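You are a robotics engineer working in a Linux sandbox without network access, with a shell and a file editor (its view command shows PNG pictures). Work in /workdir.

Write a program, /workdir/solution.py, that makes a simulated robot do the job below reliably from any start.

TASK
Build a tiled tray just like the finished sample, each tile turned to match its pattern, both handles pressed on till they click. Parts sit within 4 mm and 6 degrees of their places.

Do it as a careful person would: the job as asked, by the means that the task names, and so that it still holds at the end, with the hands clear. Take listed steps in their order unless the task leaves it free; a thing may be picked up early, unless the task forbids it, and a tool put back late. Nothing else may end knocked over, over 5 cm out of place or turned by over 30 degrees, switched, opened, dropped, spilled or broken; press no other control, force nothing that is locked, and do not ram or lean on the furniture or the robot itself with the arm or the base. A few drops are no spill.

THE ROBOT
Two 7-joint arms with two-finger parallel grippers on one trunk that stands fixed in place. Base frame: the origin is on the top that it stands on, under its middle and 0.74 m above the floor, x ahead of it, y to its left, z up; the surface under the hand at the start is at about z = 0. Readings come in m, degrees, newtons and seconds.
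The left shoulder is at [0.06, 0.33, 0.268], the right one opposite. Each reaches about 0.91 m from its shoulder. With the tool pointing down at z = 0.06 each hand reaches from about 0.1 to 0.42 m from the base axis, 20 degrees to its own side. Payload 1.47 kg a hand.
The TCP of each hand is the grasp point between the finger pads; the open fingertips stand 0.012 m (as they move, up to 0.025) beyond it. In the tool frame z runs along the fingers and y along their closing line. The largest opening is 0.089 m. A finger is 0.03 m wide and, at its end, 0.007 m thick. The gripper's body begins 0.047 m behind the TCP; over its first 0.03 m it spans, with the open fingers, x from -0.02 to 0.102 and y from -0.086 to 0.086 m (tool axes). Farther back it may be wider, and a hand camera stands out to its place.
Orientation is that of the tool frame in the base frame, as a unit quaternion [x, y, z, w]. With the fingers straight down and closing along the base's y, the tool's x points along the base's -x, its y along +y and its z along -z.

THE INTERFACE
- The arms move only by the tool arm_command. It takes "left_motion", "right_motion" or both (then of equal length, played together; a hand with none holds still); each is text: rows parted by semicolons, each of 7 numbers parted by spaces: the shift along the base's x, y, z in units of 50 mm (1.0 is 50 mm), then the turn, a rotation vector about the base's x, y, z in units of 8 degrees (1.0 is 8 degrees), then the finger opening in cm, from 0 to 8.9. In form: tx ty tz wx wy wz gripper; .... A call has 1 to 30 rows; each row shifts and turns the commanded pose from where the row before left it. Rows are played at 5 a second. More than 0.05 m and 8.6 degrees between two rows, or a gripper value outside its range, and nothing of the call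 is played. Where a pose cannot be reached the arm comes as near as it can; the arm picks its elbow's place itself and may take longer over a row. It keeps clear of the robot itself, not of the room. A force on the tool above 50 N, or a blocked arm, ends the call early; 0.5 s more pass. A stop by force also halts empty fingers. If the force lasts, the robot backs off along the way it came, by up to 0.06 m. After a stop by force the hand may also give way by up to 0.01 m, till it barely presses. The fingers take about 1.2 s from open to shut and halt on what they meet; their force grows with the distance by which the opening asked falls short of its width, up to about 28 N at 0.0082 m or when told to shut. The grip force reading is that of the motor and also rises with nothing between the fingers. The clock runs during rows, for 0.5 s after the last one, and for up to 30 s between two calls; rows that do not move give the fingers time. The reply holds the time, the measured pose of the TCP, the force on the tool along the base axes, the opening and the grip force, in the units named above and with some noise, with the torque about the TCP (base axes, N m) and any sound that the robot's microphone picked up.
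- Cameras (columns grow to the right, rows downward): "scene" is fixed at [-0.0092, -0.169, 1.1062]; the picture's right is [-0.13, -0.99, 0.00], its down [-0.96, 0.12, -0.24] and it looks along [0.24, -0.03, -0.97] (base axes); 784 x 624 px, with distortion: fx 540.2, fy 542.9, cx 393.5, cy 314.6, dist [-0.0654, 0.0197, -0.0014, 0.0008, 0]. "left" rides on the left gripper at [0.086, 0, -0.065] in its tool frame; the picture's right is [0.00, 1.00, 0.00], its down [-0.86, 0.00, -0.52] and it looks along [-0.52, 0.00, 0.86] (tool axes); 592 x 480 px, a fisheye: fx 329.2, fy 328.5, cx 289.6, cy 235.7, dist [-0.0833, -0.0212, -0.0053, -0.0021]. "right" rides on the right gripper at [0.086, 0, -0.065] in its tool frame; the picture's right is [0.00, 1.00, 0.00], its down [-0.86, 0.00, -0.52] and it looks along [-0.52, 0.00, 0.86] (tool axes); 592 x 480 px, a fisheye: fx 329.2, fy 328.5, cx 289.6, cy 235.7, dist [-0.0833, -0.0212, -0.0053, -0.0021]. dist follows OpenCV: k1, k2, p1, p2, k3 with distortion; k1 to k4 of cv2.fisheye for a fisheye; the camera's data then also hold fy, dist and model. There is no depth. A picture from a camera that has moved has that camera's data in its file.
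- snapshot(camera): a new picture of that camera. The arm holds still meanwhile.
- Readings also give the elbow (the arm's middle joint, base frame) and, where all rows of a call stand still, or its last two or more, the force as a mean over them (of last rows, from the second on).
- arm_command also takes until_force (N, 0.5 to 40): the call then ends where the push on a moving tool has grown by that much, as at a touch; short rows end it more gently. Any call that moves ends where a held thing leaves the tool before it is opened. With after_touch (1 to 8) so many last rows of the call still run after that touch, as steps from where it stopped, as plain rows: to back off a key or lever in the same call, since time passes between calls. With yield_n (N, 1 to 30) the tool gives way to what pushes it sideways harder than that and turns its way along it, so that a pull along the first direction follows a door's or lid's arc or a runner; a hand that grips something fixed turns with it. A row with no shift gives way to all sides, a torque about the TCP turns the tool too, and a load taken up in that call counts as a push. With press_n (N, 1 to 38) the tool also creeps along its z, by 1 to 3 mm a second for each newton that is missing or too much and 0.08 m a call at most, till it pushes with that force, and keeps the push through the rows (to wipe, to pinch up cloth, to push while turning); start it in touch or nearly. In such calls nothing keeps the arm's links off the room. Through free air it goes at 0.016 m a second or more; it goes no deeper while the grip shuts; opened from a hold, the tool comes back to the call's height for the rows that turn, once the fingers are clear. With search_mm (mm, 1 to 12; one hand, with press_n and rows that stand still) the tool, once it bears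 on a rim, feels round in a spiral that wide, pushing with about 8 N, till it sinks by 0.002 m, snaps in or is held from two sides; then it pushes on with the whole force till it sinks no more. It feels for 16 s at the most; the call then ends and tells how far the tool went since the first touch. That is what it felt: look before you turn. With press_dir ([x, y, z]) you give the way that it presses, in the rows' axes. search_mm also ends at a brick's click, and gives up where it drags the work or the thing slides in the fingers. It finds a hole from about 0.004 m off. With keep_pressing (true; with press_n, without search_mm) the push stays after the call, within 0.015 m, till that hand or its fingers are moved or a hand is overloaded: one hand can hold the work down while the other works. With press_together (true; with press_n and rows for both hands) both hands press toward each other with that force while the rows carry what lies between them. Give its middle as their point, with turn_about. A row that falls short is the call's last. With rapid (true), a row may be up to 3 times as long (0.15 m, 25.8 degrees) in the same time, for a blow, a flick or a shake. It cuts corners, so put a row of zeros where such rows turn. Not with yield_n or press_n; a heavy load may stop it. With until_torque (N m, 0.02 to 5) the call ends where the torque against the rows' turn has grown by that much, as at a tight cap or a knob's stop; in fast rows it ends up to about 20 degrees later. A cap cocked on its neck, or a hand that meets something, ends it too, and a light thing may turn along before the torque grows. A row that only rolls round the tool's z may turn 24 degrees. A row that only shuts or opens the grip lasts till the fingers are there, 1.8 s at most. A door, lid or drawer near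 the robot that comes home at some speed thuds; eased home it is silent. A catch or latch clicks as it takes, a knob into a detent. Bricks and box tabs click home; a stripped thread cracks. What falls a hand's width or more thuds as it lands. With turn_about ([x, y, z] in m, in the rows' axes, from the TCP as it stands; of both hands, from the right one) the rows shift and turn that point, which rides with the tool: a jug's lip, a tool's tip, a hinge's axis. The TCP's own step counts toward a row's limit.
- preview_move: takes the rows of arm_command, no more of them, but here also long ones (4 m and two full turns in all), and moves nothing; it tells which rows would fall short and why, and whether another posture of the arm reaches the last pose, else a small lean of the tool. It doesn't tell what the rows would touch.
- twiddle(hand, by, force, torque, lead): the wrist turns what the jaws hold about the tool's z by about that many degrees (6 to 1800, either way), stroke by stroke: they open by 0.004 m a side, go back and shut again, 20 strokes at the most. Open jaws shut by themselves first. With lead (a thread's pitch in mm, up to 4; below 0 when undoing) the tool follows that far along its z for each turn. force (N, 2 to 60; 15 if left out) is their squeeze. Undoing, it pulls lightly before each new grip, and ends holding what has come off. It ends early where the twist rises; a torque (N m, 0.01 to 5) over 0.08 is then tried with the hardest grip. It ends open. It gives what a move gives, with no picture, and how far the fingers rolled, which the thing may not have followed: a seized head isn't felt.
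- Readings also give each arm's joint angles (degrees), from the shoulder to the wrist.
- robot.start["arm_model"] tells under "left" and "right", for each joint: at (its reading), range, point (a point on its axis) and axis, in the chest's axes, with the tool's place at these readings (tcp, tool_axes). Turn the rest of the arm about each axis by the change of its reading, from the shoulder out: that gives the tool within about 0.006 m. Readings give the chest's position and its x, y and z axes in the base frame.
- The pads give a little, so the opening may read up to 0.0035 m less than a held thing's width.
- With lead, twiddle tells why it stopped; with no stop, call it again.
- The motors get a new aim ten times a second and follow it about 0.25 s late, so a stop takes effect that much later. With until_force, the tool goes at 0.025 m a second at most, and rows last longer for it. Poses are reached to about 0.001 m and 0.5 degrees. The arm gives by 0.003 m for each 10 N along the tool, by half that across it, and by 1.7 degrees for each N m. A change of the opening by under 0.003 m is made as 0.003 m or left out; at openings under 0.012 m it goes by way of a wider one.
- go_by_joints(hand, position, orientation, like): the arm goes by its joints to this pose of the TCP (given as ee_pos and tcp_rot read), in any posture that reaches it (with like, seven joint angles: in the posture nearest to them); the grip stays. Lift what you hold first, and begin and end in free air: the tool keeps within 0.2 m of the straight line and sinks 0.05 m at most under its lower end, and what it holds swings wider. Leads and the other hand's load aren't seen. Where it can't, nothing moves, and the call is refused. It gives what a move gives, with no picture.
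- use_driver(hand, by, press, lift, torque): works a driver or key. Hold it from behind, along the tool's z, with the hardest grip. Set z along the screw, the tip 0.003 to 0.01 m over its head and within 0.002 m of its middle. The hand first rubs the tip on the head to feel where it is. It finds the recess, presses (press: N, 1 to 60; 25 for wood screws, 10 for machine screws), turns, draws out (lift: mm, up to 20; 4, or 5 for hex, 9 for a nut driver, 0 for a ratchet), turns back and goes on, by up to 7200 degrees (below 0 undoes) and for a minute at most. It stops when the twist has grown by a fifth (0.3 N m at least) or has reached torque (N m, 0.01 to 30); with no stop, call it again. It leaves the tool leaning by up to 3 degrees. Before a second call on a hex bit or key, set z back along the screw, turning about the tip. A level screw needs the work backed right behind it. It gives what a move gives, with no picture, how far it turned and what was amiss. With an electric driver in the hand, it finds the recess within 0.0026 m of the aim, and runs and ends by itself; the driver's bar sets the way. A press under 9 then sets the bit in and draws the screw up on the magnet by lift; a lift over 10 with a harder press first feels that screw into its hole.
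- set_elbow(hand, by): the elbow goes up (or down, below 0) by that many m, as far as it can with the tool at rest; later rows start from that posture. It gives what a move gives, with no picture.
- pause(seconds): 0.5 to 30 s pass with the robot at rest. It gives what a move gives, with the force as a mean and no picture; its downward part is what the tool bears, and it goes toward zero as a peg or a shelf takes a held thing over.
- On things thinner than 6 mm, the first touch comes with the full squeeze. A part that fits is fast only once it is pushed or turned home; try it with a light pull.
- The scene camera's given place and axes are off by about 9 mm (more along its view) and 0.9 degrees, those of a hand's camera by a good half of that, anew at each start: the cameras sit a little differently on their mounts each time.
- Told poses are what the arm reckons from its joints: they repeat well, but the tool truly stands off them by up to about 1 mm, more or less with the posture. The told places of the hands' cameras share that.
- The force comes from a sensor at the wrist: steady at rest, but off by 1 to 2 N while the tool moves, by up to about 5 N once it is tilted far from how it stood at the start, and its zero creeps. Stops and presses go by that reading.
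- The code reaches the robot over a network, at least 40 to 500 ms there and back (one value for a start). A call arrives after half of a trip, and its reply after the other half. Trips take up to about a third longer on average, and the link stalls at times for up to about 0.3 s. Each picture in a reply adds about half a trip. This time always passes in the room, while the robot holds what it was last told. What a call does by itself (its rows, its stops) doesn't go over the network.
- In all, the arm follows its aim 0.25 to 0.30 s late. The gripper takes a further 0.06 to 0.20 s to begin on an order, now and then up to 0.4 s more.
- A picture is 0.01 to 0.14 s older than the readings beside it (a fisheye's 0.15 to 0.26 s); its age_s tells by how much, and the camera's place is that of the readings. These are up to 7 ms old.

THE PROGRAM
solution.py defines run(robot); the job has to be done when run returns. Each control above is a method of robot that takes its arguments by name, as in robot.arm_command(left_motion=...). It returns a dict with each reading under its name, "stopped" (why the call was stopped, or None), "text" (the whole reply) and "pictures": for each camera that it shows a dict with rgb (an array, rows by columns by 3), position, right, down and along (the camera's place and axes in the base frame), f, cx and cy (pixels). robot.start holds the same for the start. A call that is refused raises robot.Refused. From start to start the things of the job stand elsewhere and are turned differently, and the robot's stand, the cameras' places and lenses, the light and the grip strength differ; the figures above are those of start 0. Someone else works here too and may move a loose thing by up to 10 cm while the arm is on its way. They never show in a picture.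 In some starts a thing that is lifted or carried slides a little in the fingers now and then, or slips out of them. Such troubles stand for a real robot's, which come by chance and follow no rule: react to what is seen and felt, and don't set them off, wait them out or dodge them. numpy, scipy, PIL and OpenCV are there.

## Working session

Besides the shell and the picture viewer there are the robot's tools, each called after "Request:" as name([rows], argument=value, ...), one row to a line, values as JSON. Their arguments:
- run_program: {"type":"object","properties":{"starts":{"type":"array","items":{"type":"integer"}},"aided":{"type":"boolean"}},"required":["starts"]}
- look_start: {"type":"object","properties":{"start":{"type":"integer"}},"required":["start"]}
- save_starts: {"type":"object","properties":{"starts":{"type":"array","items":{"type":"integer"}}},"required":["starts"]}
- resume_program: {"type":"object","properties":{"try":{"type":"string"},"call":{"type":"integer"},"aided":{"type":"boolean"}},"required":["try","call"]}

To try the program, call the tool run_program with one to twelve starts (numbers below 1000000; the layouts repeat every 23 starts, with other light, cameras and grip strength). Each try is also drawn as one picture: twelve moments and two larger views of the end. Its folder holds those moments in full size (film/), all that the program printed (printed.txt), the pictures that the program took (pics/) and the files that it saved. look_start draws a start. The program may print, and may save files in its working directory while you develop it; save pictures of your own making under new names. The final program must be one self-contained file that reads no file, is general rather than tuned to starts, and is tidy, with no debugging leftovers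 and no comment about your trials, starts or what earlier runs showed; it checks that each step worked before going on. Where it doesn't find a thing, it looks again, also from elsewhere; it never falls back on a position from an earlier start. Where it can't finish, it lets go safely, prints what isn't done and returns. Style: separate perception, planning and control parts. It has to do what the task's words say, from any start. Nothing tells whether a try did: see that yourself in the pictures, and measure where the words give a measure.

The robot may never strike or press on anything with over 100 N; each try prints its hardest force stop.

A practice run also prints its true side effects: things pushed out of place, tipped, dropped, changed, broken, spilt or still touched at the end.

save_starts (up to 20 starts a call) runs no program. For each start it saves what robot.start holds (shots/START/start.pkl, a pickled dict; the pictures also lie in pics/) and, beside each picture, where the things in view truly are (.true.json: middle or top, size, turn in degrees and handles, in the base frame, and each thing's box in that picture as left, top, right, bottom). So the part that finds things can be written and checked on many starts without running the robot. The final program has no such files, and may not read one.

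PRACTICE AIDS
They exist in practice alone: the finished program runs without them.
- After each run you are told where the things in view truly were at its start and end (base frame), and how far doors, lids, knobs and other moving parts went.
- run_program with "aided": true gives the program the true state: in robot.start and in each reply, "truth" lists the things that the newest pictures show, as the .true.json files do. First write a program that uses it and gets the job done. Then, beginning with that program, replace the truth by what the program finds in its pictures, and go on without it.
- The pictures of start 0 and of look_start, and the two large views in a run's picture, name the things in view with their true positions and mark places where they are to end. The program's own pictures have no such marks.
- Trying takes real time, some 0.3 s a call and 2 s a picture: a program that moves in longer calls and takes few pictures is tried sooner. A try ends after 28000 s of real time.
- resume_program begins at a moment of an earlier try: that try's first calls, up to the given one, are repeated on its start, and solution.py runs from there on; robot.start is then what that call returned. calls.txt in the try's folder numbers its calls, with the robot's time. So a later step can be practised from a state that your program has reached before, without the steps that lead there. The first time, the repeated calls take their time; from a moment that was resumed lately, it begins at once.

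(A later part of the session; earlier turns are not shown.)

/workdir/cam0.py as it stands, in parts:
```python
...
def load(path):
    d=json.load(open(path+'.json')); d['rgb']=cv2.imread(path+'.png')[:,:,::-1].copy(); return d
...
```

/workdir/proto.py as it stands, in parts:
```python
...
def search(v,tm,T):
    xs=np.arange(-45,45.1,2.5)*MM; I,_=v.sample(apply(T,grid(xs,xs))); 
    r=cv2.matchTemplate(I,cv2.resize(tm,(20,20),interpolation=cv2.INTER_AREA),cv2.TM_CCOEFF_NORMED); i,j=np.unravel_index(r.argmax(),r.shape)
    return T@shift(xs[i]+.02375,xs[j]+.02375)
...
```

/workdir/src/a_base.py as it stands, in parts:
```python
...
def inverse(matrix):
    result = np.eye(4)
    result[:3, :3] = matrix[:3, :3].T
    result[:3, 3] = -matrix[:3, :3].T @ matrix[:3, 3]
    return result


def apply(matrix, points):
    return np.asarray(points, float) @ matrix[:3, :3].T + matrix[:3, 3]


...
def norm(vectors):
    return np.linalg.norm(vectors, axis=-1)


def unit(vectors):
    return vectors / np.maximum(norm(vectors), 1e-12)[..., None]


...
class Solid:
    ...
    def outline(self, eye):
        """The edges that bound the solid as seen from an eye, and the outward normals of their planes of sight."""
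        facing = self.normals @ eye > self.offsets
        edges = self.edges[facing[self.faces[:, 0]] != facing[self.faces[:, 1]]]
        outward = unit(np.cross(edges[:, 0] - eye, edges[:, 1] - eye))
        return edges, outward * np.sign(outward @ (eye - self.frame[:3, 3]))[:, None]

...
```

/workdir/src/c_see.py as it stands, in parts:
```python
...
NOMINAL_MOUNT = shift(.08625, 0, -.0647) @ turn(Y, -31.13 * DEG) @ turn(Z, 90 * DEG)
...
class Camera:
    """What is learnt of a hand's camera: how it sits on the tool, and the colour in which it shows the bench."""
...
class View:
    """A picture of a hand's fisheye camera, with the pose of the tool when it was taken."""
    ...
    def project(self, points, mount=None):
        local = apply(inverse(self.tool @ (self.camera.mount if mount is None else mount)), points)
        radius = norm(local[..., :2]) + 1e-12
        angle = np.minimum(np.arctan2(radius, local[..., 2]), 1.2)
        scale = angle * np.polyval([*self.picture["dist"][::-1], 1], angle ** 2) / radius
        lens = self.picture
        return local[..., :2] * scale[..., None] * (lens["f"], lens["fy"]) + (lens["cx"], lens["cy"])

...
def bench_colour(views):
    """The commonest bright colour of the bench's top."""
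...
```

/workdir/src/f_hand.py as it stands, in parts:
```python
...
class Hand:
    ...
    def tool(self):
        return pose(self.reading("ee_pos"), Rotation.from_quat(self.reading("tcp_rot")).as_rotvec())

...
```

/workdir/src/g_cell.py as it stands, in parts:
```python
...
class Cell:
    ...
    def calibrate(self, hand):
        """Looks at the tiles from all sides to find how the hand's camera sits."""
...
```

```bash
cd /workdir && cat src/d_arm.py
```

```text
# ======================================================================================
# Planning: the arms and the room they move in
# ======================================================================================

def hand_spheres(opening):
    """Gripper and camera in the tool frame, without the flat ends of the fingers."""
    tip, half = fingertip(opening), opening / 2
    parts = [beads(0.041, (0, 0, -0.15), (0, 0, -0.085)), beads(0.021, (0.045, 0, -0.105), (0.088, 0, -0.07))]
    for side in (1, -1):
        parts += [beads(0.02, (0, side * 0.04, -0.088), (0, side * (half + 0.023), tip - 0.063), step=0.02),
                  beads(0.016, (0, side * (half + 0.006), tip - 0.035))]
    return np.vstack(parts)


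class Arm:
    """Kinematics of one arm. Links and axes are those of the right arm folded up; the left one mirrors it."""

    FOLDED = np.array([0, 0, 0, np.pi, 0, 0, 0])
    POINTS = np.array([(0, 0, .268), (0, 0, .268), (0, 0, .561), (.0525, 0, .561), (.13, 0, .2185),
                       (.13, 0, .2185), (.206, 0, .1215)])
    TOOL = pose((.206, 0, -.0285), X * np.pi)
    LINKS = (beads(.048, (0, 0, .05), (0, 0, .15)),
             beads(.048, (0, 0, .19), (0, 0, .268), (0, .04, .268)),
             beads(.047, (0, .085, .268), (0, .085, .375), (0, 0, .385), (0, 0, .44)),
             beads(.046, (0, 0, .48), (.0525, 0, .561), (.0525, -.04, .561)),
             beads(.045, (.0525, -.08, .561), (.13, -.08, .48), (.13, 0, .48), (.13, 0, .42)),
             np.vstack([beads(.042, (.13, 0, .385), (.13, -.01, .35)),
                        beads(.033, (.13, -.04, .335), (.13, -.07, .29), (.13, -.072, .2185))]),
             beads(.043, (.13, -.035, .2185), (.13, .04, .2185), (.206, 0, .2185), (.206, 0, .16)))
    LIMIT_MARGIN = 7 * DEG

    def __init__(self, side, model):
        self.side = side
        mirror = 1 if side == "right" else -1
        self.base = np.array([*model["point"][0][:2], 0.0])
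        self.axes = np.array([Z * mirror, Y, Z * mirror, Y, -Z * mirror, Y, -Z * mirror])
        self.points = self.POINTS + self.base
        self.tool = shift(*self.base) @ self.TOOL
        self.links = [moved_spheres(shift(*self.base), link * [1, mirror, 1, 1]) for link in self.LINKS]
        self.low, self.high = np.array(model["range"]).T * DEG + [[self.LIMIT_MARGIN], [-self.LIMIT_MARGIN]]

    def frames(self, postures):
        """How each link is moved from the folded arm: [..., 8, 4, 4]."""
        postures = np.asarray(postures) - self.FOLDED
        frames = [np.broadcast_to(np.eye(4), postures.shape[:-1] + (4, 4))]
        for joint, (axis, point) in enumerate(zip(self.axes, self.points)):
            step = frames[0].copy()
            step[..., :3, :3] = rotations(axis, postures[..., joint])
            step[..., :3, 3] = point - step[..., :3, :3] @ point
            frames.append(frames[-1] @ step)
        return np.stack(frames, -3)

    def tool_poses(self, postures):
        return self.frames(postures)[..., 7, :, :] @ self.tool

    def spheres(self, postures, hand):
        """Centres [..., n, 3], radii and link numbers of the arm with the given spheres on its tool."""
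        links = self.links + [moved_spheres(self.tool, hand)]
        frames = self.frames(postures)
        centres = [link[:, :3] @ np.swapaxes(frames[..., i, :3, :3], -1, -2) + frames[..., i, None, :3, 3]
                   for i, link in enumerate(links)]
        numbers = np.repeat(np.arange(8), [len(link) for link in links])
        return np.concatenate(centres, -2), np.vstack(links)[:, 3], numbers

    def postures(self, tool):
        """Postures within the joints' ranges that reach a pose, in closed form for a sweep of the last joint."""
        axes, shoulder, elbow, wrist = self.axes, self.points[0], self.points[3], self.points[4]
        roll = np.tile(np.linspace(self.low[6], self.high[6], 57), 4)
        first, second = np.repeat([[0, 0, 1, 1], [0, 1, 0, 1]], 57, axis=1)
        moved = tool @ inverse(self.tool)
        wrist_turn = moved[:3, :3] @ rotations(axes[6], -roll)
        centre = apply(moved, self.points[6]) + rotate(wrist_turn, wrist - self.points[6])
        fore, upper = wrist - elbow, shoulder - elbow
        bend = angles_giving(axes[3], fore, upper, (fore @ fore + upper @ upper - norm(centre - shoulder) ** 2) / 2)[1]
        from_fore = elbow - wrist + rotate(rotations(axes[3], -bend), upper)
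        from_wrist = unrotate(wrist_turn, shoulder - centre)
        twist = np.choose(first, angles_giving(axes[4], axes[5], from_fore, dot(axes[5], from_wrist)))
        nod = angle_about(axes[5], from_wrist, unrotate(rotations(axes[4], twist), from_fore))
        lower = rotations(axes[3], bend) @ rotations(axes[4], twist) @ rotations(axes[5], nod)
        upper_turn = wrist_turn @ np.swapaxes(lower, -1, -2)
        lean = np.choose(second, angles_giving(axes[1], axes[2], axes[0], rotate(upper_turn, axes[2]) @ axes[0]))
        swing = angle_about(axes[0], rotate(rotations(axes[1], lean), axes[2]), rotate(upper_turn, axes[2]))
        rest = np.swapaxes(rotations(axes[0], swing) @ rotations(axes[1], lean), -1, -2) @ upper_turn
        swivel = angle_about(axes[2], X, rotate(rest, X))
        found = wrap(np.c_[swing, lean, swivel, bend, twist, nod, roll]) + self.FOLDED
        return found[self.within_range(found)]

    def within_range(self, postures, slack=0.0):
        return ((postures >= self.low - slack - 1e-9) & (postures <= self.high + slack + 1e-9)).all(-1)

    def follow(self, postures, goal, steps=4):
        """Where postures drift when rows take the tool straight to a goal: [steps, n, 7]; nan if they fail."""
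        start, trail = self.tool_poses(postures[0]), []
        for share in np.arange(1, steps + 1) / steps:
            aim = blend(start, goal, share)
            for _ in range(2):
                frames = self.frames(postures)
                tools = frames[:, 7] @ self.tool
                axes = rotate(frames[:, :7, :3, :3], self.axes)
                points = rotate(frames[:, :7, :3, :3], self.points) + frames[:, :7, :3, 3]
                jacobian = np.concatenate([np.cross(axes, tools[:, None, :3, 3] - points), axes], -1)
                twist = np.cross(tools[:, :3, :3], aim[:3, :3], axis=-2).sum(-1) / 2
                error = np.c_[aim[:3, 3] - tools[:, :3, 3], twist]
                gram = np.swapaxes(jacobian, 1, 2) @ jacobian + 1e-5 * np.eye(6)
                postures = postures + rotate(jacobian, np.linalg.solve(gram, error[..., None])[..., 0])
            reached = norm(self.tool_poses(postures)[:, :3, 3] - aim[:3, 3]) < MM
            trail.append(np.where(reached[:, None], postures, np.nan))
        return np.array(trail)

    def awkwardness(self, postures):
        """Small for an upright elbow, an untwisted forearm and joints far from their stops."""
        elbow = self.frames(postures)[..., 3, :, :] @ np.append(self.points[3], 1)
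        room = np.minimum(postures - self.low, self.high - postures)
        return (0.5 * abs(postures[..., 2]) + 0.5 * abs(postures[..., 4]) + 3 * (0.57 - elbow[..., 2])
                + 2 * np.maximum(0.25 - room, 0).sum(-1))


MAST = np.vstack([beads(.05, (0, 0, .03), (0, 0, .05)), beads(.035, (.05, 0, .09), (-.08, 0, .09)),
                  beads(.022, (0, 0, .12), (-.2, 0, .8))])


def sphere_gaps(centres, radii, others, other_radii):
    """The least gap between two sets of spheres, for each leading index."""
    squares = (dot(centres, centres)[..., None] + dot(others, others)[..., None, :]
               - 2 * centres @ np.swapaxes(others, -1, -2))
    return (np.sqrt(np.maximum(squares, 0)) - radii[:, None] - other_radii).min((-1, -2))


def self_gaps(centres, radii, links):
    pairs = ((links <= 1, links >= 4), (links == 2, links >= 5), ((links == 3) | (links == 4), links == 7))
    gaps = [sphere_gaps(centres[..., a, :], radii[a], centres[..., b, :], radii[b]) for a, b in pairs]
    forearm = sphere_gaps(centres[..., links == 5, :], radii[links == 5], centres[..., links == 7, :], radii[links == 7])
    return np.min(gaps + [forearm + 0.01], 0)


class Obstacles:
    """All that one arm has to keep clear of."""

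    def __init__(self, arm, fixtures, parts, other_arm_spheres):
        self.arm, self.other = arm, other_arm_spheres
        self.fixtures = boxes_of([Part(Kind("", "", fixtures), np.eye(4))]) if fixtures else None
        self.parts = boxes_of(parts) if parts else None

    def gaps(self, postures, hand):
        """For each posture, the room to spare toward tall things, and toward the bench and the parts on it."""
        centres, radii, links = self.arm.spheres(postures, hand)
        gap = self_gaps(centres, radii, links) - 0.012
        centres, radii = centres[..., links > 1, :], radii[links > 1]
        tall = [gap, sphere_gaps(centres, radii, MAST[:, :3], MAST[:, 3]) - 0.012,
                sphere_gaps(centres, radii, *self.other) - 0.025]
        if self.fixtures:
            tall.append((box_gaps(centres, *self.fixtures).min(-1) - radii).min(-1) - 0.008)
        low = centres[..., 2] - radii
        near = low < 0.1
        if self.parts and near.any():
            low[near] = np.minimum(low[near], box_gaps(centres[near], *self.parts).min(-1)
                                   - np.broadcast_to(radii, low.shape)[near])
        return np.min(tall, 0), low.min(-1)

    def clear(self, postures, hand, above=0.0):
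        tall, low = self.gaps(postures, hand)
        return (tall > 0) & (low > above)


def boxes_of(parts):
    solids = [(part.pose @ solid.frame, solid.half) for part in parts for solid in part.kind.solids]
    return tuple(np.array(column) for column in zip(*solids))


class Reach:
    """A way to use an arm: the tool's poses from the first on, the posture for the first, and what it costs."""

    def __init__(self, poses, cost=0.0, **details):
        self.poses, self.cost, self.posture = poses, cost, None
        self.__dict__.update(details)


def travel(a, b):
    return norm((a - b) * (1, 1, .7, 1, .7, .5, .35))


def best_reach(obstacles, options, hand, start=None):
    """The cheapest option for which the arm has a posture that is clear all along; None if there is none."""
    arm = obstacles.arm
    postures = [arm.postures(option.poses[0]) for option in options]
    owners = np.repeat(np.arange(len(options)), [len(found) for found in postures])
    if not len(owners):
        return None
    postures = np.vstack(postures)
    costs = arm.awkwardness(postures) + np.array([option.cost for option in options])[owners]
    if start is not None:
        costs += 0.5 * travel(postures, start)
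    best, order = None, np.argsort(costs)
    for batch in np.array_split(order, len(order) // 40 + 1):
        if best and costs[batch[0]] > best.cost:
            break
        batch = batch[obstacles.clear(postures[batch], hand)]
        for owner in np.unique(owners[batch]):
            chosen = batch[owners[batch] == owner]
            trail = postures[chosen][None]
            for goal in options[owner].poses[1:]:
                alive = np.isfinite(trail[-1]).all(-1)
                chosen, trail = chosen[alive], trail[:, alive]
                if len(chosen):
                    trail = np.concatenate([trail, arm.follow(trail[-1], goal)])
            alive = arm.within_range(trail, 2 * DEG).all(0)
            if not alive.any():
                continue
            chosen, trail = chosen[alive], trail[:, alive]
            tall, low = (gap.min(0) for gap in obstacles.gaps(trail, hand))
            total = np.where((tall > 0) & (low > 0), costs[chosen] + 50 * np.maximum(0.025 - tall, 0), np.inf)
            if total.min() < (best.cost if best else np.inf):
                best = Reach(**{k: v for k, v in vars(options[owner]).items() if k != "cost"}, cost=total.min())
                best.posture = postures[chosen[total.argmin()]]
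    return best


def plan_route(obstacles, start, goal, hand):
    """Postures to pass on the way to a goal, each leg straight in the joints; None if no way is clear."""
    arm = obstacles.arm
    ends = np.array([start, goal])
    tall_floor, low_floor = (min(want, gap.min() - 0.003) for want, gap in zip((0.005, 0.012), obstacles.gaps(ends, hand)))

    @functools.lru_cache(None)
    def leg_clear(i, j):
        postures = np.linspace(nodes[i], nodes[j], int(travel(nodes[i], nodes[j]) / 0.06) + 4)
        tall, low = obstacles.gaps(postures, hand)
        path = arm.tool_poses(postures)[:, :3, 3]
        along = unit(path[-1] - path[0])
        nearest = path[0] + np.clip((path - path[0]) @ along, 0, norm(path[-1] - path[0]))[:, None] * along
        return (tall.min() > tall_floor and low.min() > low_floor and norm(path - nearest).max() < 0.17
                and path[:, 2].min() > min(path[0, 2], path[-1, 2]) - 0.035)

    nodes = [start, goal]
    if leg_clear(0, 1):
        return [goal]
    stops = [arm.follow(end[None], shift(z=rise) @ arm.tool_poses(end))[-1, 0] for end in ends for rise in (0.04, 0.12, 0.22)]
    for share, lean, bend in itertools.product((0, .25, .5, .75, 1), (-25, -5, 15), (110, 140)):
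        swing, roll = ((1 - share) * start + share * goal)[[0, 6]]
        heading = (1 - share) * (start[0] + start[2]) + share * (goal[0] + goal[2])
        stops.append(np.array([heading, lean * DEG, 0, bend * DEG, 0, (180 - lean - bend) * DEG, roll]))
        stops.append(np.array([swing, lean * DEG, heading - swing, bend * DEG, 0, (180 - lean - bend) * DEG, roll]))
    stops = np.array(stops)
    stops = stops[arm.within_range(stops, 2 * DEG)]
    nodes += list(stops[obstacles.clear(stops, hand, 0.012)])
    lengths = travel(np.array(nodes)[:, None], np.array(nodes)[None]) + 0.3
    for _ in range(400):
        total, before = dijkstra(lengths, indices=0, return_predecessors=True)
        if total[1] > 100:
            return None
        path = [1]
        while path[0] != 0:
            path.insert(0, before[path[0]])
        blocked = next(((i, j) for i, j in zip(path, path[1:]) if not leg_clear(i, j)), None)
        if blocked is None:
            return [nodes[i] for i in path[1:]]
        lengths[blocked] = 1000
    return None


def viewing_options(target, distance, unlike=None):
    """Tool poses from which the camera has a point in its clear field; costlier if turned like a given yaw."""
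    options = []
    in_tool = apply(NOMINAL_MOUNT, np.array([0, -np.sin(12 * DEG), np.cos(12 * DEG)]) * distance)
    for yaw, pitch in itertools.product(np.arange(0, 360, 30) * DEG, (0, 15 * DEG, -15 * DEG)):
        tool = tool_pose((0, 0, 0), yaw, pitch)
        tool[:3, 3] = target - apply(tool, in_tool)
        cost = 0.0 if pitch >= 0 else 0.8
        if unlike is not None:
            cost += sum(3 * max(1 - abs(wrap(yaw - other)) / (75 * DEG), 0) for other in unlike)
        options.append(Reach([tool], cost, yaw=yaw))
    return options
```

```bash
cd /workdir && cat src/f_hand.py src/g_cell.py x1.py dev.py ld.py t12.py build.sh
```

```text
# ======================================================================================
# Control: one hand
# ======================================================================================

WIDE_OPEN = 0.089


class Trouble(Exception):
    """A step did not work out."""


class Hand:
    """An arm with its gripper and camera."""

    def __init__(self, robot, side, readings):
        self.robot, self.side, self.readings = robot, side, readings
        self.arm = Arm(side, robot.start["arm_model"][side])
        self.camera = Camera()
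        self.opening = WIDE_OPEN
        self.held = None  # a Part, with its pose in the tool frame

    def reading(self, name):
        return np.array(self.readings[f"{self.side}_{name}"], float)

    @property
    def tool(self):
        return pose(self.reading("ee_pos"), Rotation.from_quat(self.reading("tcp_rot")).as_rotvec())

    @property
    def posture(self):
        return self.reading("joint angles") * DEG

    @property
    def width(self):
        return float(self.reading("gripper_width"))

    def spheres(self):
        return np.vstack([hand_spheres(self.width)] + ([part_spheres(self.held)] if self.held else []))

    def _note(self, reply):
        self.readings.update(reply)
        return reply["stopped"]

    def view_of(self, picture):
        return View(picture, self.camera, self.reading("ee_pos"), self.width)

    def look(self):
        return self.view_of(self.robot.snapshot(camera=self.side)["pictures"][self.side])

    def go(self, posture):
        """Goes straight in the joints to a posture."""
        goal = self.arm.tool_poses(posture)
        try:
            reply = self.robot.go_by_joints(hand=self.side, position=goal[:3, 3].tolist(), like=(posture / DEG).tolist(),
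                                            orientation=Rotation.from_matrix(goal[:3, :3]).as_quat().tolist())
        except self.robot.Refused as refusal:
            raise Trouble(f"the {self.side} arm cannot go there: {refusal}")
        if self._note(reply) or gap_between(self.tool, goal)[0] > 0.01:
            raise Trouble(f"the {self.side} arm was stopped on its way: {reply['stopped']}")

    def move(self, *goals, step=0.02, start=None, rest=0, **options):
        """Takes the tool straight from pose to pose; a number among the goals sets the opening there.

        Gives the reason if the move was stopped.
        """
        rows, last = [], self.tool if start is None else start
        for goal in goals:
            if np.ndim(goal) == 0:
                self.opening = goal
                rows.append(np.r_[np.zeros(6), goal * 100])
                continue
            slide, spin = goal[:3, 3] - last[:3, 3], rotvec_of(goal @ inverse(last))
            count = min(int(max(norm(slide) / step, norm(spin) / (7 * DEG))) + 1, 26)
            rows += [np.r_[slide / 0.05 / count, spin / (8 * DEG) / count, self.opening * 100]] * count
            last = goal
        rows += [np.r_[np.zeros(6), self.opening * 100]] * rest
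        for first in range(0, len(rows), 30):
            motion = ";".join(" ".join(f"{value:.5f}" for value in row) for row in rows[first:first + 30])
            stopped = self._note(self.robot.arm_command(**{f"{self.side}_motion": motion}, **options))
            if stopped:
                return stopped
        return None


def part_spheres(part):
    """Small spheres along a part's edges, for checking the way on which it is carried."""
    points = [apply(part.pose @ solid.frame, np.array(list(itertools.product(
        *(np.linspace(-half, half, int(half / 0.025) + 2) if half > 0.0075 else [0] for half in solid.half)))))
        for solid in part.kind.solids]
    return np.c_[np.vstack(points), np.full(sum(map(len, points)), 0.005)]


# ======================================================================================
# Control: both hands at the bench
# ======================================================================================

RACK_X = 0.33


class Cell:
    """The two hands, and what is known of the bench and the parts on it."""

    def __init__(self, robot):
        readings = dict(robot.start)
        self.left, self.right = self.hands = [Hand(robot, side, readings) for side in ("left", "right")]
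        self.first_views = [hand.view_of(robot.start["pictures"][hand.side]) for hand in self.hands]
        self.fixtures, self.parts, self.rack = [], [], None

    def other(self, hand):
        return self.left if hand is self.right else self.right

    def obstacles(self, hand, ignore=()):
        other = self.other(hand)
        spheres = other.arm.spheres(other.posture, other.spheres())[:2]
        return Obstacles(hand.arm, self.fixtures, [part for part in self.parts if part not in ignore], spheres)

    def plan(self, hand, options, ignore=()):
        return best_reach(self.obstacles(hand, ignore), options, hand.spheres(), hand.posture)

    def travel_to(self, hand, posture):
        route = plan_route(self.obstacles(hand), hand.posture, posture, hand.spheres())
        if route is None:
            raise Trouble(f"no clear way for the {hand.side} arm")
        for stop in route:
            hand.go(stop)

    def look_at(self, hand, target, distance, unlike=None):
        """Takes a picture of a point from about that far; gives it with the yaw from which it was taken."""
        reach = self.plan(hand, viewing_options(target, distance, unlike))
        if reach is None:
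            raise Trouble(f"the {hand.side} hand cannot look at {np.round(target, 2)}")
        self.travel_to(hand, reach.posture)
        return hand.look(), reach.yaw

    def park(self, hand):
        """Takes a hand up and out of the other one's way."""
        outward = 1 if hand is self.left else -1
        options = [Reach([tool_pose(hand.arm.base + (0.3 * np.cos(heading), 0.3 * np.sin(heading), 0.3), heading + yaw)],
                         -2 * outward * heading)
                   for heading in outward * np.arange(0, 71, 10) * DEG for yaw in np.array([90, 180, 270]) * DEG]
        reach = self.plan(hand, options)
        if reach is None:
            raise Trouble(f"no place to park the {hand.side} hand")
        self.travel_to(hand, reach.posture)

    def find_rack(self):
        """Finds the twelve tiles, and by them the bench's fixtures."""
        hand, view = self.left, self.first_views[0]
        for each, first in zip(self.hands, self.first_views):
            each.camera.white = bench_colour([first])
        tiles = find_tiles(view, np.array([RACK_X, view.eye[1], TILE_ON_RACK]), 0.3)
        for attempt in range(6):
            if tiles:
                places = np.array([tile.pose[:3, 3] for tile in tiles])
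                self.rack = np.array([RACK_X, np.mean(places[:, 1]), TILE_ON_RACK])
                self.fixtures = bench_fixtures(self.rack[1])
            if len(tiles) == 12:
                self.parts = tiles
                return
            target = self.rack if tiles else np.array([RACK_X, 0.3 - 0.1 * attempt, TILE_ON_RACK])
            view, _ = self.look_at(hand, target, 0.32, [yaw_of(view.tool) + np.pi] if attempt else None)
            tiles = apart(find_tiles(view, target, 0.3) + tiles, 0.04)
        raise Trouble(f"found {len(tiles)} of the twelve tiles")

    def calibrate(self, hand):
        """Looks at the tiles from all sides to find how the hand's camera sits."""
        centre = self.rack.copy()
        toward = hand.arm.base - centre
        centre[:2] += unit(toward[:2]) * np.clip(norm(toward[:2]) - 0.45, -0.04, 0.12)
        views, yaws = [], []
        for count, distance in enumerate((0.15, 0.15, 0.15, 0.15, 0.2, 0.26, 0.15, 0.2, 0.15)):
            view, yaw = self.look_at(hand, centre, distance, yaws[-3:])
            views.append(view)
            yaws.append(yaw)
            if count >= 5:
                hand.camera.white = bench_colour(views + self.first_views[self.hands.index(hand):][:1])
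                print(hand.side, calibrate(hand.camera, views, centre))
                if hand.camera.calibrated:
                    return views
        raise Trouble(f"could not calibrate the {hand.side} camera")


def run(robot):
    c=Cell(robot); c.find_rack(); print('rack',c.rack)
    L,R=c.hands; ry=c.rack[1]
    if ry>0.15:
        c.park(R); c.calibrate(L)
        near=sorted(c.parts,key=lambda p:norm(p.pose[:2,3]-L.arm.base[:2]))[:2]
        for t in near:
            for ks in ((0,2),(1,3)):
                o=[Reach([tool_pose(t.pose[:3,3]+Z*z,yaw_of(t.pose)+k*np.pi/2) for z in(.07,.03)]) for k in ks]
                L.move(.062); r=c.plan(L,o)
                if r is None: print('none'); continue
                print('cost',r.cost,r.posture/DEG,L.arm.follow(r.posture[None],r.poses[1])[-1]/DEG)
                try:
                    c.travel_to(L,r.posture); L.look(); L.move(r.poses[1],until_force=5); print('err',gap_between(L.tool,r.poses[1])); L.move(r.poses[0])
                except Trouble as e: print(e)
    c.park(L); c.calibrate(R)
    for x,y in [(.2,-.25),(.42,-.25),(.45,-.5),(.42,-.72),(.15,-.72),(.2,-.5)]:
        try: c.look_at(R,np.array([x,ry+y,0]),.36)
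        except Trouble as e: print(e)
    for w in (.062,.03,.016,0): R.move(w); R.look()

# ---- development wrapper ----
import pickle, time, traceback
np.set_printoptions(precision=4, suppress=True, linewidth=170)
class Recorder:
    def __init__(s, robot):
        s.robot, s.start, s.Refused, s.log = robot, robot.start, robot.Refused, [('start', {}, robot.start)]
    def __getattr__(s, name):
        def call(**kw):
            try: r = getattr(s.robot, name)(**kw)
            except s.Refused as e:
                s.log.append((name, kw, str(e))); print('   #%d %s REFUSED %s' % (len(s.log) - 1, name, e)); raise
            s.log.append((name, kw, r))
            h = kw.get('hand') or ('left' if 'left_motion' in kw else 'right')
            if name != 'snapshot':
                q = np.array(r[h + '_joint angles'])
                more = (' offlike %.0f' % abs(q - kw['like']).max()) if 'like' in kw else ' ' + str({k: v for k, v in kw.items() if 'motion' not in k} or '')
                extra = {k: v for k, v in r.items() if not k.startswith(('left', 'right', 'chest', 'stopped', 'hardest', 'stops so')) and k not in ('t', 'text', 'pictures', 'truth')}
                print('   #%d t%.0f %s %s p%s q%s F%s w%.1f/%.0f%s %s %s' % (len(s.log) - 1, r['t'], name[:3], h[0], (np.array(r[h + '_ee_pos']) * 1000).round(1), q.round().astype(int), r[h + '_contact_force'], r[h + '_gripper_width'] * 1000, r[h + '_gripper_force'], more, (r['stopped'] or '')[:150], extra or ''))
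            else: print('   #%d snap' % (len(s.log) - 1))
            return r
        return call
_run = run
def run(robot):
    rec = Recorder(robot); t0 = time.process_time()
    try: _run(rec)
    except Exception: traceback.print_exc(); print(traceback.format_exc())
    print('cpu %.0f' % (time.process_time() - t0))
    if not getattr(robot, 'replay', False): pickle.dump(rec.log, open('log.pkl', 'wb'))
import glob,os
os.environ.setdefault('OMP_NUM_THREADS','1'); os.environ.setdefault('OPENBLAS_NUM_THREADS','1')
for f in sorted(glob.glob('/workdir/src/[a-h]_*.py')): exec(compile(open(f).read(),f,'exec'))
import pickle,time,json,sys
np.set_printoptions(precision=2,suppress=True,linewidth=180)
exec(open('/workdir/ld.py').read())
class Mock:
    class Refused(Exception): pass
    def __init__(s,S): s.start=S; s.r=dict(S); s.n=0
    def go_by_joints(s,hand,position,orientation,like):
        s.r[hand+'_ee_pos']=position; s.r[hand+'_tcp_rot']=orientation; s.r[hand+'_joint angles']=like; s.n+=1; print('   go',hand,np.array(position),np.round(like)); return s.r
    def snapshot(s,camera): return s.start
for s in map(int,sys.argv[1:]):
    S=pickle.load(open(f'shots/{s}/start.pkl','rb')); m=Mock(S); c=Cell(m); t=time.time()
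    th=[t for t in json.load(open(f'shots/{s}/pics/000_left.true.json'))['things'] if 'tile' in t['name']]; ry=np.mean([t['centre'][1] for t in th])
    c.rack=np.array([.33,ry,.017]); c.fixtures=bench_fixtures(ry); L,R=c.hands; print(s,ry)
    c.look_at(L,c.rack,.32); c.park(R); c.park(L)
    centre=c.rack.copy(); toward = R.arm.base - centre; centre[:2] += unit(toward[:2]) * np.clip(norm(toward[:2]) - 0.45, -0.04, 0.12); y=[]
    for d in (.15,.15,.15,.15,.2,.26): y.append(c.look_at(R,centre,d,y[-3:])[1])
    print(np.array(y)/DEG)
    for x,y in [(.2,-.25),(.42,-.25),(.45,-.5),(.42,-.72),(.15,-.72),(.2,-.5)]:
        try: c.look_at(R,np.array([x,ry+y,0]),.36)
        except Trouble as e: print(e)
    print(time.time()-t)
#!/bin/bash
# usage: build.sh [extra files...]  -> solution.py
cd /workdir; cat src/[a-h]_*.py "$@" > solution.py; python -m py_compile solution.py && wc -l solution.py
```

View /workdir/start0/pics/000_scene.png

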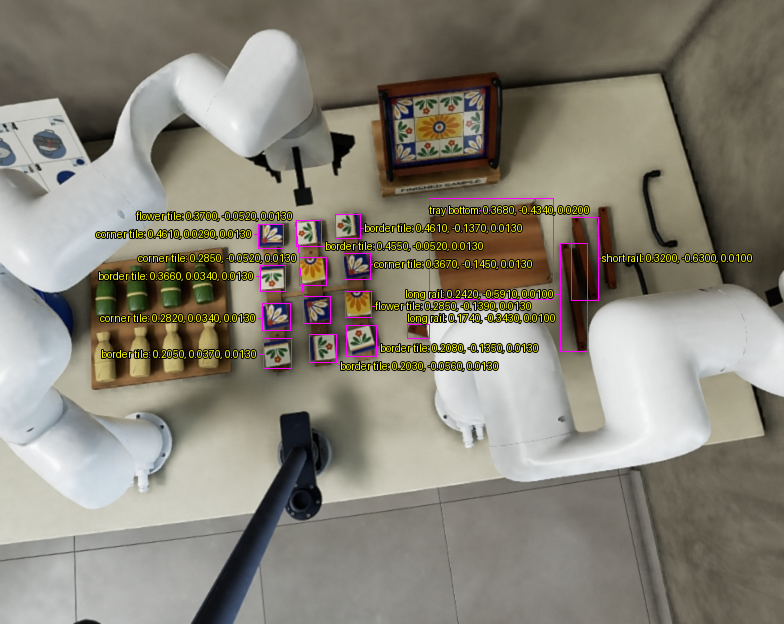

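```bash
cd /workdir && ls runs/005_start0 runs/005_start0/pics; cat mont.py; cat shots/0/pics/000_scene.true.json | head -c 2500; python - <<'E'
import pickle
L=pickle.load(open('runs/005_start0/log.pkl','rb'))
for i,(n,k,r) in enumerate(L): print(i,n,k.get('hand') or k.get('camera') or list(k)[:1], r if isinstance(r,str) else (r.get('right_ee_pos'), r.get('right_gripper_width')))
E
```

```text
runs/005_start0:
calls.txt
film
film.png
pics
printed.txt
solution.py

runs/005_start0/pics:
000_left.json
000_left.png
000_right.json
000_right.png
000_scene.json
000_scene.png
002_left.json
002_left.png
009_right.json
009_right.png
011_right.json
011_right.png
014_right.json
014_right.png
016_right.json
016_right.png
019_right.json
019_right.png
021_right.json
021_right.png
024_right.json
024_right.png
026_right.json
026_right.png
028_right.json
028_right.png
031_right.json
031_right.png
033_right.json
033_right.png
036_right.json
036_right.png
038_right.json
038_right.png
040_right.json
040_right.png
043_right.json
043_right.png
045_right.json
045_right.png
import sys, cv2, numpy as np, os
# usage: mont.py out cols scale files...
out,cols,sc=sys.argv[1],int(sys.argv[2]),float(sys.argv[3])
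ims=[]
for f in sys.argv[4:]:
    im=cv2.imread(f); im=cv2.resize(im,(int(592*sc),int(480*sc)),interpolation=cv2.INTER_CUBIC if sc>1 else cv2.INTER_AREA)
    cv2.putText(im,os.path.basename(f)[:-4],(5,18),0,0.55,(0,255,255),2); ims.append(im)
while len(ims)%cols: ims.append(ims[0]*0)
cv2.imwrite(out,np.vstack([np.hstack(ims[i:i+cols]) for i in range(0,len(ims),cols)]),[1,92])
{"time_s": 0.0, "things": [{"name": "tray bottom", "centre": [0.368, -0.434, 0.02], "size": [0.235, 0.185, 0.039], "yaw": 91.0, "tilt": 0, "foot_top_z": [0.0, 0.039], "box": [429, 198, 553, 299]}, {"name": "corner tile", "centre": [0.285, -0.052, 0.013], "size": [0.05, 0.05, 0.009], "yaw": -87.0, "tilt": 0, "foot_top_z": [0.008, 0.017], "box": [303, 296, 330, 323]}, {"name": "border tile", "centre": [0.203, -0.056, 0.013], "size": [0.05, 0.05, 0.009], "yaw": -1.0, "tilt": 0, "foot_top_z": [0.008, 0.017], "box": [309, 334, 336, 362]}, {"name": "border tile", "centre": [0.455, -0.052, 0.013], "size": [0.05, 0.05, 0.009], "yaw": -180.0, "tilt": 0, "foot_top_z": [0.008, 0.017], "box": [296, 220, 321, 246]}, {"name": "corner tile", "centre": [0.461, 0.029, 0.013], "size": [0.05, 0.05, 0.009], "yaw": -5.0, "tilt": 0, "foot_top_z": [0.008, 0.017], "box": [258, 224, 283, 248]}, {"name": "border tile", "centre": [0.366, 0.034, 0.013], "size": [0.05, 0.05, 0.009], "yaw": -93.0, "tilt": 0, "foot_top_z": [0.008, 0.017], "box": [260, 265, 285, 291]}, {"name": "flower tile", "centre": [0.285, -0.139, 0.013], "size": [0.05, 0.05, 0.009], "yaw": 0.0, "tilt": 0, "foot_top_z": [0.008, 0.017], "box": [345, 291, 371, 317]}, {"name": "flower tile", "centre": [0.37, -0.052, 0.013], "size": [0.05, 0.05, 0.009], "yaw": 3.0, "tilt": 0, "foot_top_z": [0.008, 0.017], "box": [299, 257, 326, 285]}, {"name": "border tile", "centre":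 [0.205, 0.037, 0.013], "size": [0.05, 0.05, 0.009], "yaw": -88.0, "tilt": 0, "foot_top_z": [0.008, 0.017], "box": [263, 338, 291, 368]}, {"name": "corner tile", "centre": [0.282, 0.034, 0.013], "size": [0.05, 0.05, 0.009], "yaw": 3.0, "tilt": 0, "foot_top_z": [0.008, 0.017], "box": [262, 303, 290, 330]}, {"name": "border tile", "centre": [0.208, -0.135, 0.013], "size": [0.05, 0.05, 0.009], "yaw": 99.0, "tilt": 0, "foot_top_z": [0.008, 0.017], "box": [346, 325, 376, 356]}, {"name": "border tile", "centre": [0.461, -0.137, 0.013], "size": [0.05, 0.05, 0.009], "yaw": 179.0, "tilt": 0, "foot_top_z": [0.008, 0.017], "box": [335, 214, 360, 238]}, {"name": "corner tile", "centre": [0.367, -0.145, 0.013], "size": [0.05, 0.05, 0.009], "yaw": 3.0, "tilt": 0, "foot_top_z": [0.008, 0.017], "box": [343, 253, 370, 279]}, {"name": "long rail", "centre": [0.174, -0.343, 0.01], "size": [0.235, 0.016, 0.02], "yaw": -114.0, "tilt": 0, "foot_top_z": [0.0, 0.02], "box": [407, 324, 429, 338]}, {"name": "short rail", "centre": [0.32, -0.63, 0.01], "size": [0.185, 0.016, 0.02], "yTraceback (most recent call last):
  File "<stdin>", line 2, in <module>
FileNotFoundError: [Errno 2] No such file or directory: 'runs/005_start0/log.pkl'
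```

```bash
cd /workdir && ls -la runs/*/log.pkl runs/004_start0; cat runs/005_start0/calls.txt | head -20; cat runs/005_start0/printed.txt | head -70; cat runs/005_start0/pics/024_right.json; du -sh runs
```

```text
-rw-r--r-- 1 agent agent 27438263 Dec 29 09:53 runs/004_start0/log.pkl

runs/004_start0:
total 28120
drwxr-xr-x  4 agent agent     4096 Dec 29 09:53 .
drwxr-xr-x 16 agent agent     4096 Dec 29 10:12 ..
-rw-r--r--  1 agent agent     2128 Jan  1  1970 calls.txt
drwxr-xr-x  2 agent agent     4096 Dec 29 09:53 film
-rw-r--r--  1 agent agent  1309598 Jan  1  1970 film.png
-rw-r--r--  1 agent agent 27438263 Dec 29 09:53 log.pkl
drwxr-xr-x  2 agent agent     4096 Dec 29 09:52 pics
-rw-r--r--  1 agent agent    16312 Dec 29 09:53 printed.txt
-rw-r--r--  1 agent agent     4597 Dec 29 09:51 solution.py
1 3.8 s go_by_joints
2 4.0 s snapshot
3 9.5 s go_by_joints
4 12.9 s go_by_joints
5 15.7 s go_by_joints
6 17.4 s go_by_joints
7 17.6 s snapshot
8 20.4 s go_by_joints
9 20.6 s snapshot
10 26.6 s go_by_joints
11 26.7 s snapshot
12 28.4 s go_by_joints
13 28.6 s snapshot
14 32.3 s go_by_joints
15 32.5 s snapshot
16 35.1 s go_by_joints
17 35.4 s snapshot
18 45.9 s go_by_joints
19 46.1 s snapshot
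20 47.7 s go_by_joints
   #1 t4 go_ l p[373.4 -57.2 251.8] q[  55   13  -10   96   13   82 -138] F[-0.1, 0.2, -0.1] w88.8/0 offlike 1  
   #2 snap
rack [ 0.33   -0.0557  0.017 ]
   #3 t10 go_ l p[495.5 203.1 303.8] q[  16   -5    1  110    0   75 -126] F[-0.3, 0.1, 0.1] w88.8/0 offlike 1  
   #4 t13 go_ l p[162.9 611.8 299.5] q[-67 -36  -3 137  -2  79 -88] F[-0.3, -0.2, 0.0] w88.8/0 offlike 3  
   #5 t16 go_ r p[ 398.  -284.2  221.8] q[-14 -25  25 140   0  65  10] F[-0.4, -0.5, 0.1] w88.8/0 offlike 1  
   #6 t17 go_ r p[339.  -58.9  93.8] q[  7  -3  37 144   2  38 -17] F[-0.1, -0.4, -0.1] w88.8/0 offlike 1  
   #7 snap
   #8 t20 go_ r p[390.5 -45.6  93.4] q[  24    6   17  134   -3   40 -107] F[-0.6, -0.2, 0.0] w88.8/0 offlike 6  
   #9 snap
   #10 t27 go_ r p[358.5  10.3  93.6] q[ 50   8  -2 131   1  41 138] F[-0.5, -0.6, 0.0] w88.8/0 offlike 3  
   #11 snap
   #12 t28 go_ r p[309.7   0.6  81.6] q[ 54   4   4 140 -25  38 108] F[-0.4, -0.2, -0.3] w88.8/0 offlike 4  
   #13 snap
   #14 t32 go_ r p[332.2 -72.8 131.8] q[ 47 -18  -5 158   7  26 -24] F[-0.6, 0.4, 0.0] w88.8/0 offlike 0  
   #15 snap
   #16 t35 go_ r p[359.  -27.2 198.2] q[  64   -7  -19  129   -2   57 -103] F[-0.6, -0.1, -0.3] w88.8/0 offlike 5  
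   #17 snap
right (np.float64(0.2005739588965154), 52, array([-0.0084, -0.0003, -0.0005, -0.003 , -0.0063,  0.    , -0.    ]))
   #18 t46 go_ r p[ 235.1 -326.6  274.5] q[   3  -51   -7  147    2   96 -151] F[-0.2, -0.6, -0.1] w88.8/0 offlike 1  
   #19 snap
   #20 t48 go_ r p[ 393.1 -289.7  275.2] q[   5  -28    1  135    1   73 -144] F[-0.4, -0.3, -0.2] w88.8/0 offlike 1  
   #21 snap
   #22 t50 go_ r p[ 450.  -524.5  275.1] q[  -7   -8  -19  118   -2   70 -114] F[-0.3, -0.1, 0.2] w88.8/0 offlike 0  
   #23 snap
   #24 t52 go_ r p[ 435.6 -748.4  275.6] q[ -48   17   -1   88    0   76 -108] F[-0.2, -0.9, -0.3] w88.8/0 offlike 1  
   #25 snap
   #26 t55 go_ r p[ 130.7 -810.8  274.3] q[ -69   12  -19   93   12   88 -150] F[-0.3, 0.0, 0.0] w88.8/0 offlike 0  
   #27 snap
   #28 t58 go_ r p[ 200.1 -597.   274.4] q[ -56  -23   -9  130    3   86 -154] F[-0.3, -0.4, 0.0] w88.8/0 offlike 4  
   #29 snap
   #30 t60 arm r p[ 200.2 -597.   274.3] q[ -56  -23   -9  130    3   86 -154] F[-0.4, -0.3, -0.2] w62.0/0   
   #31 snap
   #32 t62 arm r p[ 199.4 -597.1  274.2] q[ -56  -23   -9  130    3   86 -154] F[-0.3, -0.4, -0.1] w30.0/0   
   #33 snap
   #34 t63 arm r p[ 199.4 -597.1  274.2] q[ -56  -23   -9  130    3   86 -154] F[-0.4, -0.3, 0.0] w15.9/0   
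   #35 snap
   #36 t65 arm r p[ 199.4 -597.1  274.2] q[ -56  -23   -9  130    3   86 -154] F[-0.4, -0.4, 0.0] w0.0/23   
   #37 snap
cpu 15
{"position": [0.1752, -0.2928, 0.3593], "right": [0.5017, 0.8651, 0.0021], "down": [0.8313, -0.4829, 0.2754], "along": [0.2393, -0.1363, -0.9614], "f": 329.2, "cx": 289.6, "cy": 235.7, "fy": 328.5, "dist": [-0.0833, -0.0212, -0.0053, -0.0021], "model": "fisheye", "age_s": 0.222}217M	runs
```

```bash
cd /workdir && python mont.py view/a.jpg 3 1 runs/005_start0/pics/0{24,26,28,31,33,36}_right.png; ls runs/005_start7/pics | grep png | tr '\n' ' '
```

```text
000_left.png 000_right.png 000_scene.png 004_left.png 007_left.png 009_left.png 012_left.png 015_left.png 017_left.png 023_left.png 029_left.png 041_right.png 043_right.png 046_right.png 048_right.png 051_right.png 053_right.png 056_right.png 058_right.png 061_right.png 063_right.png 066_right.png 068_right.png 070_right.png 073_right.png 075_right.png 078_right.png 
```

View /workdir/view/a.jpg

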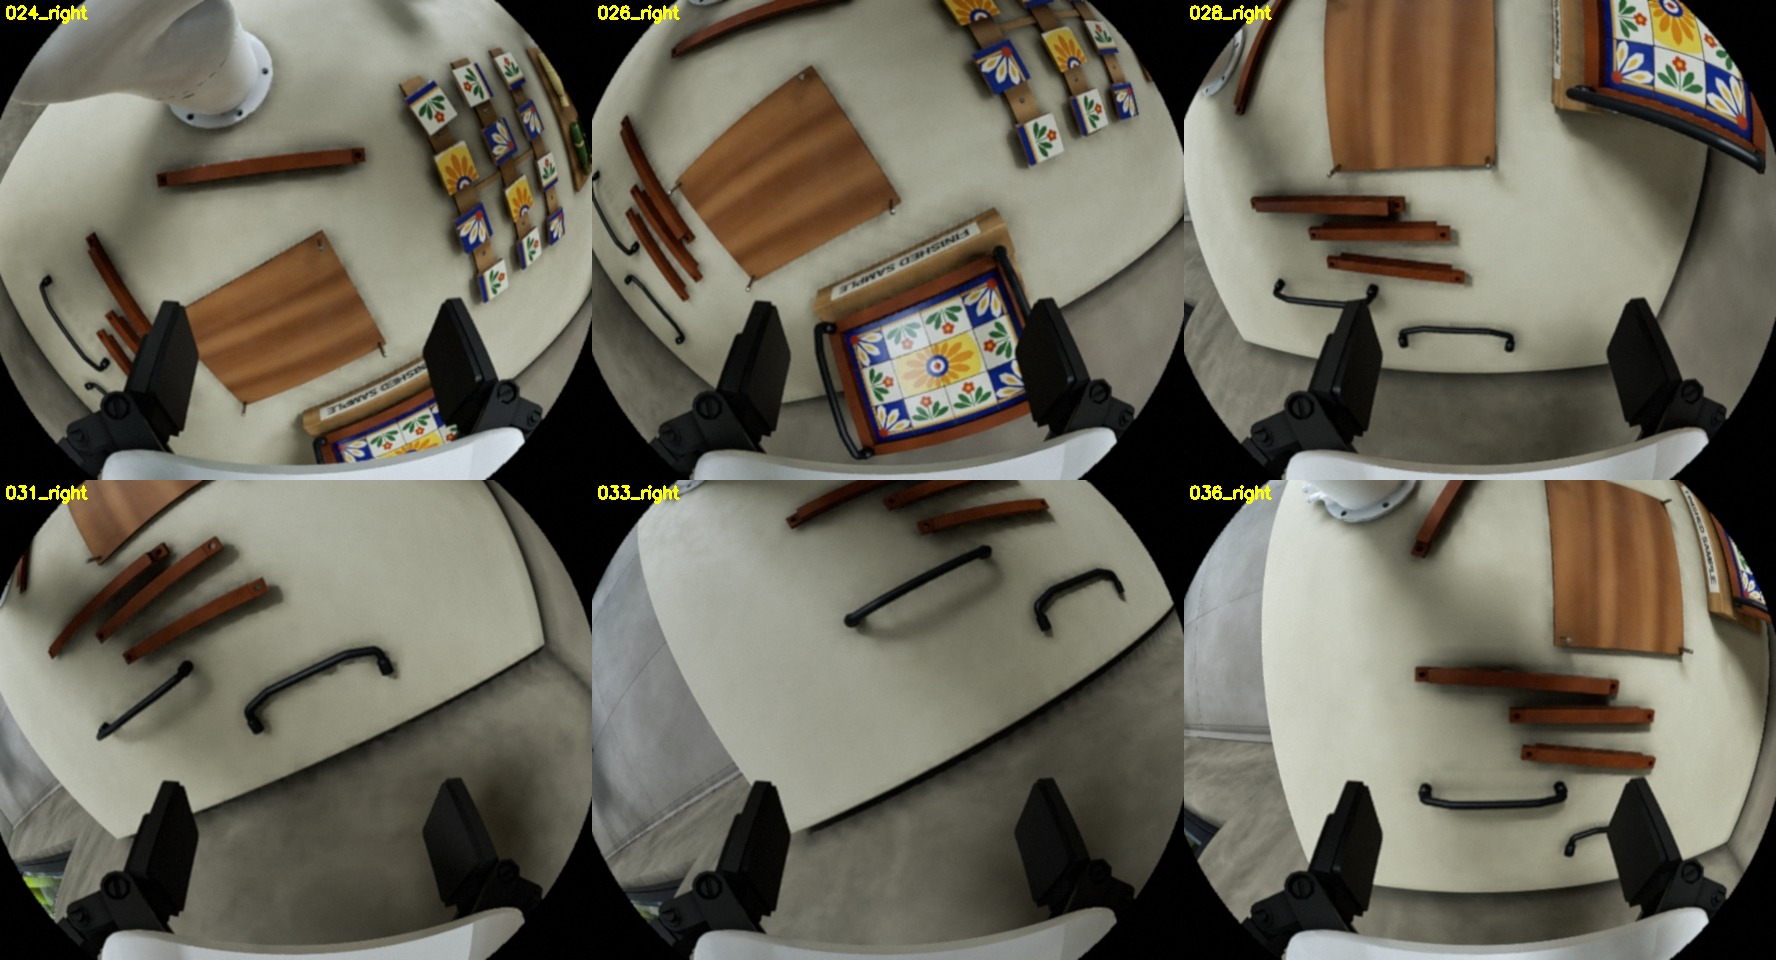

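```bash
cd /workdir && cat >> ld.py <<'E'
def load_pic(path):
    p=json.load(open(path[:-4]+'.json')); p['rgb']=cv2.imread(path)[...,::-1].copy(); return p
def pic_view(path,cam,opening=.0888):
    p=load_pic(path); axes=Rotation.from_matrix(np.array([p['right'],p['down'],p['along']]).T).as_matrix()
    pos=np.array(p['position'])-axes@NOMINAL_MOUNT[:3,:3].T@NOMINAL_MOUNT[:3,3]
    return View(p,cam,pos,opening)
def truth(s):
    th={}
    for c in ('scene','left','right'):
        for t in json.load(open(f'/workdir/shots/{s%23}/pics/000_{c}.true.json'))['things']: th[(t['name'],tuple(t['centre']))]=t
    return list(th.values())
def overlay(view,parts,scale=2,col=(0,255,0)):
    im=cv2.resize(np.ascontiguousarray(view.picture['rgb'][...,::-1]),None,fx=scale,fy=scale,interpolation=cv2.INTER_CUBIC)
    for part in parts:
        eye=apply(inverse(part.pose),view.eye)
        for so in part.kind.solids:
            for a,b in so.outline(eye)[0]:
                n=int(norm(a-b)/.003)+2; P=view.project(apply(part.pose,np.linspace(a,b,n)))
                for u,v in (P+.5)*scale-.5:
                    if 0<=u<im.shape[1]-1 and 0<=v<im.shape[0]-1: im[int(round(v)),int(round(u))]=col
    return im
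def survey_data(s):
    cams=pickle.load(open('/workdir/cams.pkl','rb')); cam=Camera(); cam.mount,cam.white,ry=cams[s]
    fs=sorted(glob.glob(f'/workdir/runs/005_start{s}/pics/*_right.png'))
    return [pic_view(f,cam) for f in fs[-10:-4]],ry,[pic_view(f,cam,w) for f,w in zip(fs[-4:],(.062,.03,.016,0))]
E
cat > t13.py <<'E'
exec(open('/workdir/ld.py').read())
cams={}
for s in (0,7,14,19,20,21,6,8,10,16,22,13):
    fs=sorted(glob.glob(f'runs/005_start{s}/pics/*_right.png')); cam=Camera()
    ry=np.mean([t['centre'][1] for t in truth(s) if 'tile' in t['name']])
    vs=[pic_view(f,cam) for f in fs[1:7]]; cam.white=bench_colour(vs+[pic_view(fs[0],cam)])
    centre=np.array([.33,ry,.017]); toward=np.array([.06,-.33,0])-centre; centre[:2]+=unit(toward[:2])*np.clip(norm(toward[:2])-.45,-.04,.12)
    r=calibrate(cam,vs,centre); print(s,len(fs),round(ry,3),r[0].round(2),r[1],r[2]*1000,cam.white); cams[s]=(cam.mount,cam.white,ry)
pickle.dump(cams,open('cams.pkl','wb'))
E
python t13.py; ls runs/004_start0/pics | grep png | tr '\n' ' '
```

```text
0 17 -0.053 0.29 52 [-8.54 -0.53  0.46 -2.81 -4.37 -4.34 -0.43] [0.6  0.6  0.53]
7 17 0.349 0.27 31 [ 1.8  -7.17  3.05  0.96  7.12 -1.9   0.07] [0.66 0.59 0.49]
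14 17 0.048 0.52 60 [ -3.78   0.87  -2.28  -1.37   8.8  -16.44  -0.08] [0.64 0.59 0.49]
19 17 0.247 0.28 31 [ 3.09 -3.12 -1.07 -7.44  8.7  -8.88  0.01] [0.55 0.5  0.4 ]
20 17 -0.152 0.28 48 [-8.51  1.04 -5.13 -2.53  7.18 -8.31 -0.01] [0.73 0.71 0.61]
21 17 0.348 0.35 31 [-2.22  1.04 -5.49  0.04  4.86 -1.4   0.14] [0.63 0.57 0.47]
6 17 -0.052 0.17 55 [ -2.64  -1.57   3.99  -4.17   3.24 -11.71  -0.6 ] [0.68 0.66 0.59]
8 17 0.248 0.27 28 [-1.1  -0.08  1.62 -5.31 10.02 -9.14  0.  ] [0.52 0.47 0.38]
10 17 -0.152 0.4 50 [-4.67 -1.26  1.45 -5.75  1.17 -1.67 -0.7 ] [0.54 0.5  0.41]
16 17 0.248 0.24 28 [ 0.9  -0.93  3.26 -1.61 -5.66  5.16  0.02] [0.67 0.63 0.54]
22 17 -0.052 0.22 54 [ 1.01  0.63  2.14 -3.91 -3.36  0.72  0.11] [0.61 0.59 0.53]
13 17 0.048 0.18 52 [  0.04   3.18   6.4  -13.17  -4.7   -1.61  -0.08] [0.67 0.6  0.48]
000_left.png 000_right.png 000_scene.png 009_right.png 012_right.png 014_right.png 016_right.png 019_right.png 021_right.png 023_right.png 026_right.png 028_right.png 031_right.png 033_right.png 036_right.png 038_right.png 041_right.png 043_right.png 045_right.png 048_right.png 052_right.png 054_right.png 057_right.png 059_right.png 062_right.png 065_right.png 068_right.png 070_right.png 072_right.png 075_right.png 077_right.png 080_right.png 082_right.png 085_right.png 087_right.png 
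```

```bash
cd /workdir && cat > t14.py <<'E'
exec(open('/workdir/ld.py').read())
import re
for s in (0,14,10):
    fs=sorted(glob.glob(f'runs/005_start{s}/pics/*_right.png'))[1:]
    lines=open(f'runs/005_start{s}/printed.txt').read().split('\n')
    ps=[np.array(re.search(r'p\[(.*?)\]',lines[i-1]).group(1).split(),float) for i,l in enumerate(lines) if 'snap' in l and ' r p[' in lines[i-1]]
    for f,p in list(zip(fs,ps))[:7]: print(s,pic_view(f,Camera()).tool[:3,3]*1000-p)
    print([l for l in lines if l.startswith('right (')])
E
python t14.py
```

```text
0 [-2.11  0.14  0.28]
0 [-2.71  0.43  0.13]
0 [-2.43  0.11  0.38]
0 [-2.33  0.49  0.38]
0 [-2.35  0.16  0.01]
0 [-2.45  0.21  0.1 ]
0 [-2.41  0.67 -0.19]
['right (np.float64(0.2005739588965154), 52, array([-0.0084, -0.0003, -0.0005, -0.003 , -0.0063,  0.    , -0.    ]))']
14 [-1.02  2.15  0.14]
14 [-1.    2.24  0.39]
14 [-1.15  1.9   0.02]
14 [-0.86  1.95 -0.1 ]
14 [-1.05  2.39 -0.23]
14 [-1.14  2.45 -0.36]
14 [-0.82  1.83 -0.05]
['right (np.float64(0.5134430527504077), 60, array([-0.0037,  0.0014, -0.0035, -0.0007,  0.006 , -0.012 ,  0.0004]))']
10 [-1.71  0.85 -0.19]
10 [-1.84  0.67  0.19]
10 [-1.47  0.33  0.02]
10 [-1.65  0.42  0.23]
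10 [-1.87  0.63  0.27]
10 [-1.95  0.54  0.2 ]
10 [-1.62  0.64 -0.04]
['right (np.float64(0.3522888340864837), 52, array([-0.0045, -0.0015,  0.0014, -0.0068, -0.0005,  0.0006, -0.0004]))']
```

```bash
cd /workdir && python mont.py view/a.jpg 3 1 runs/004_start0/pics/0{52,54,57,59,62,65,68,70,72}_right.png
```

```text
(no output)
```

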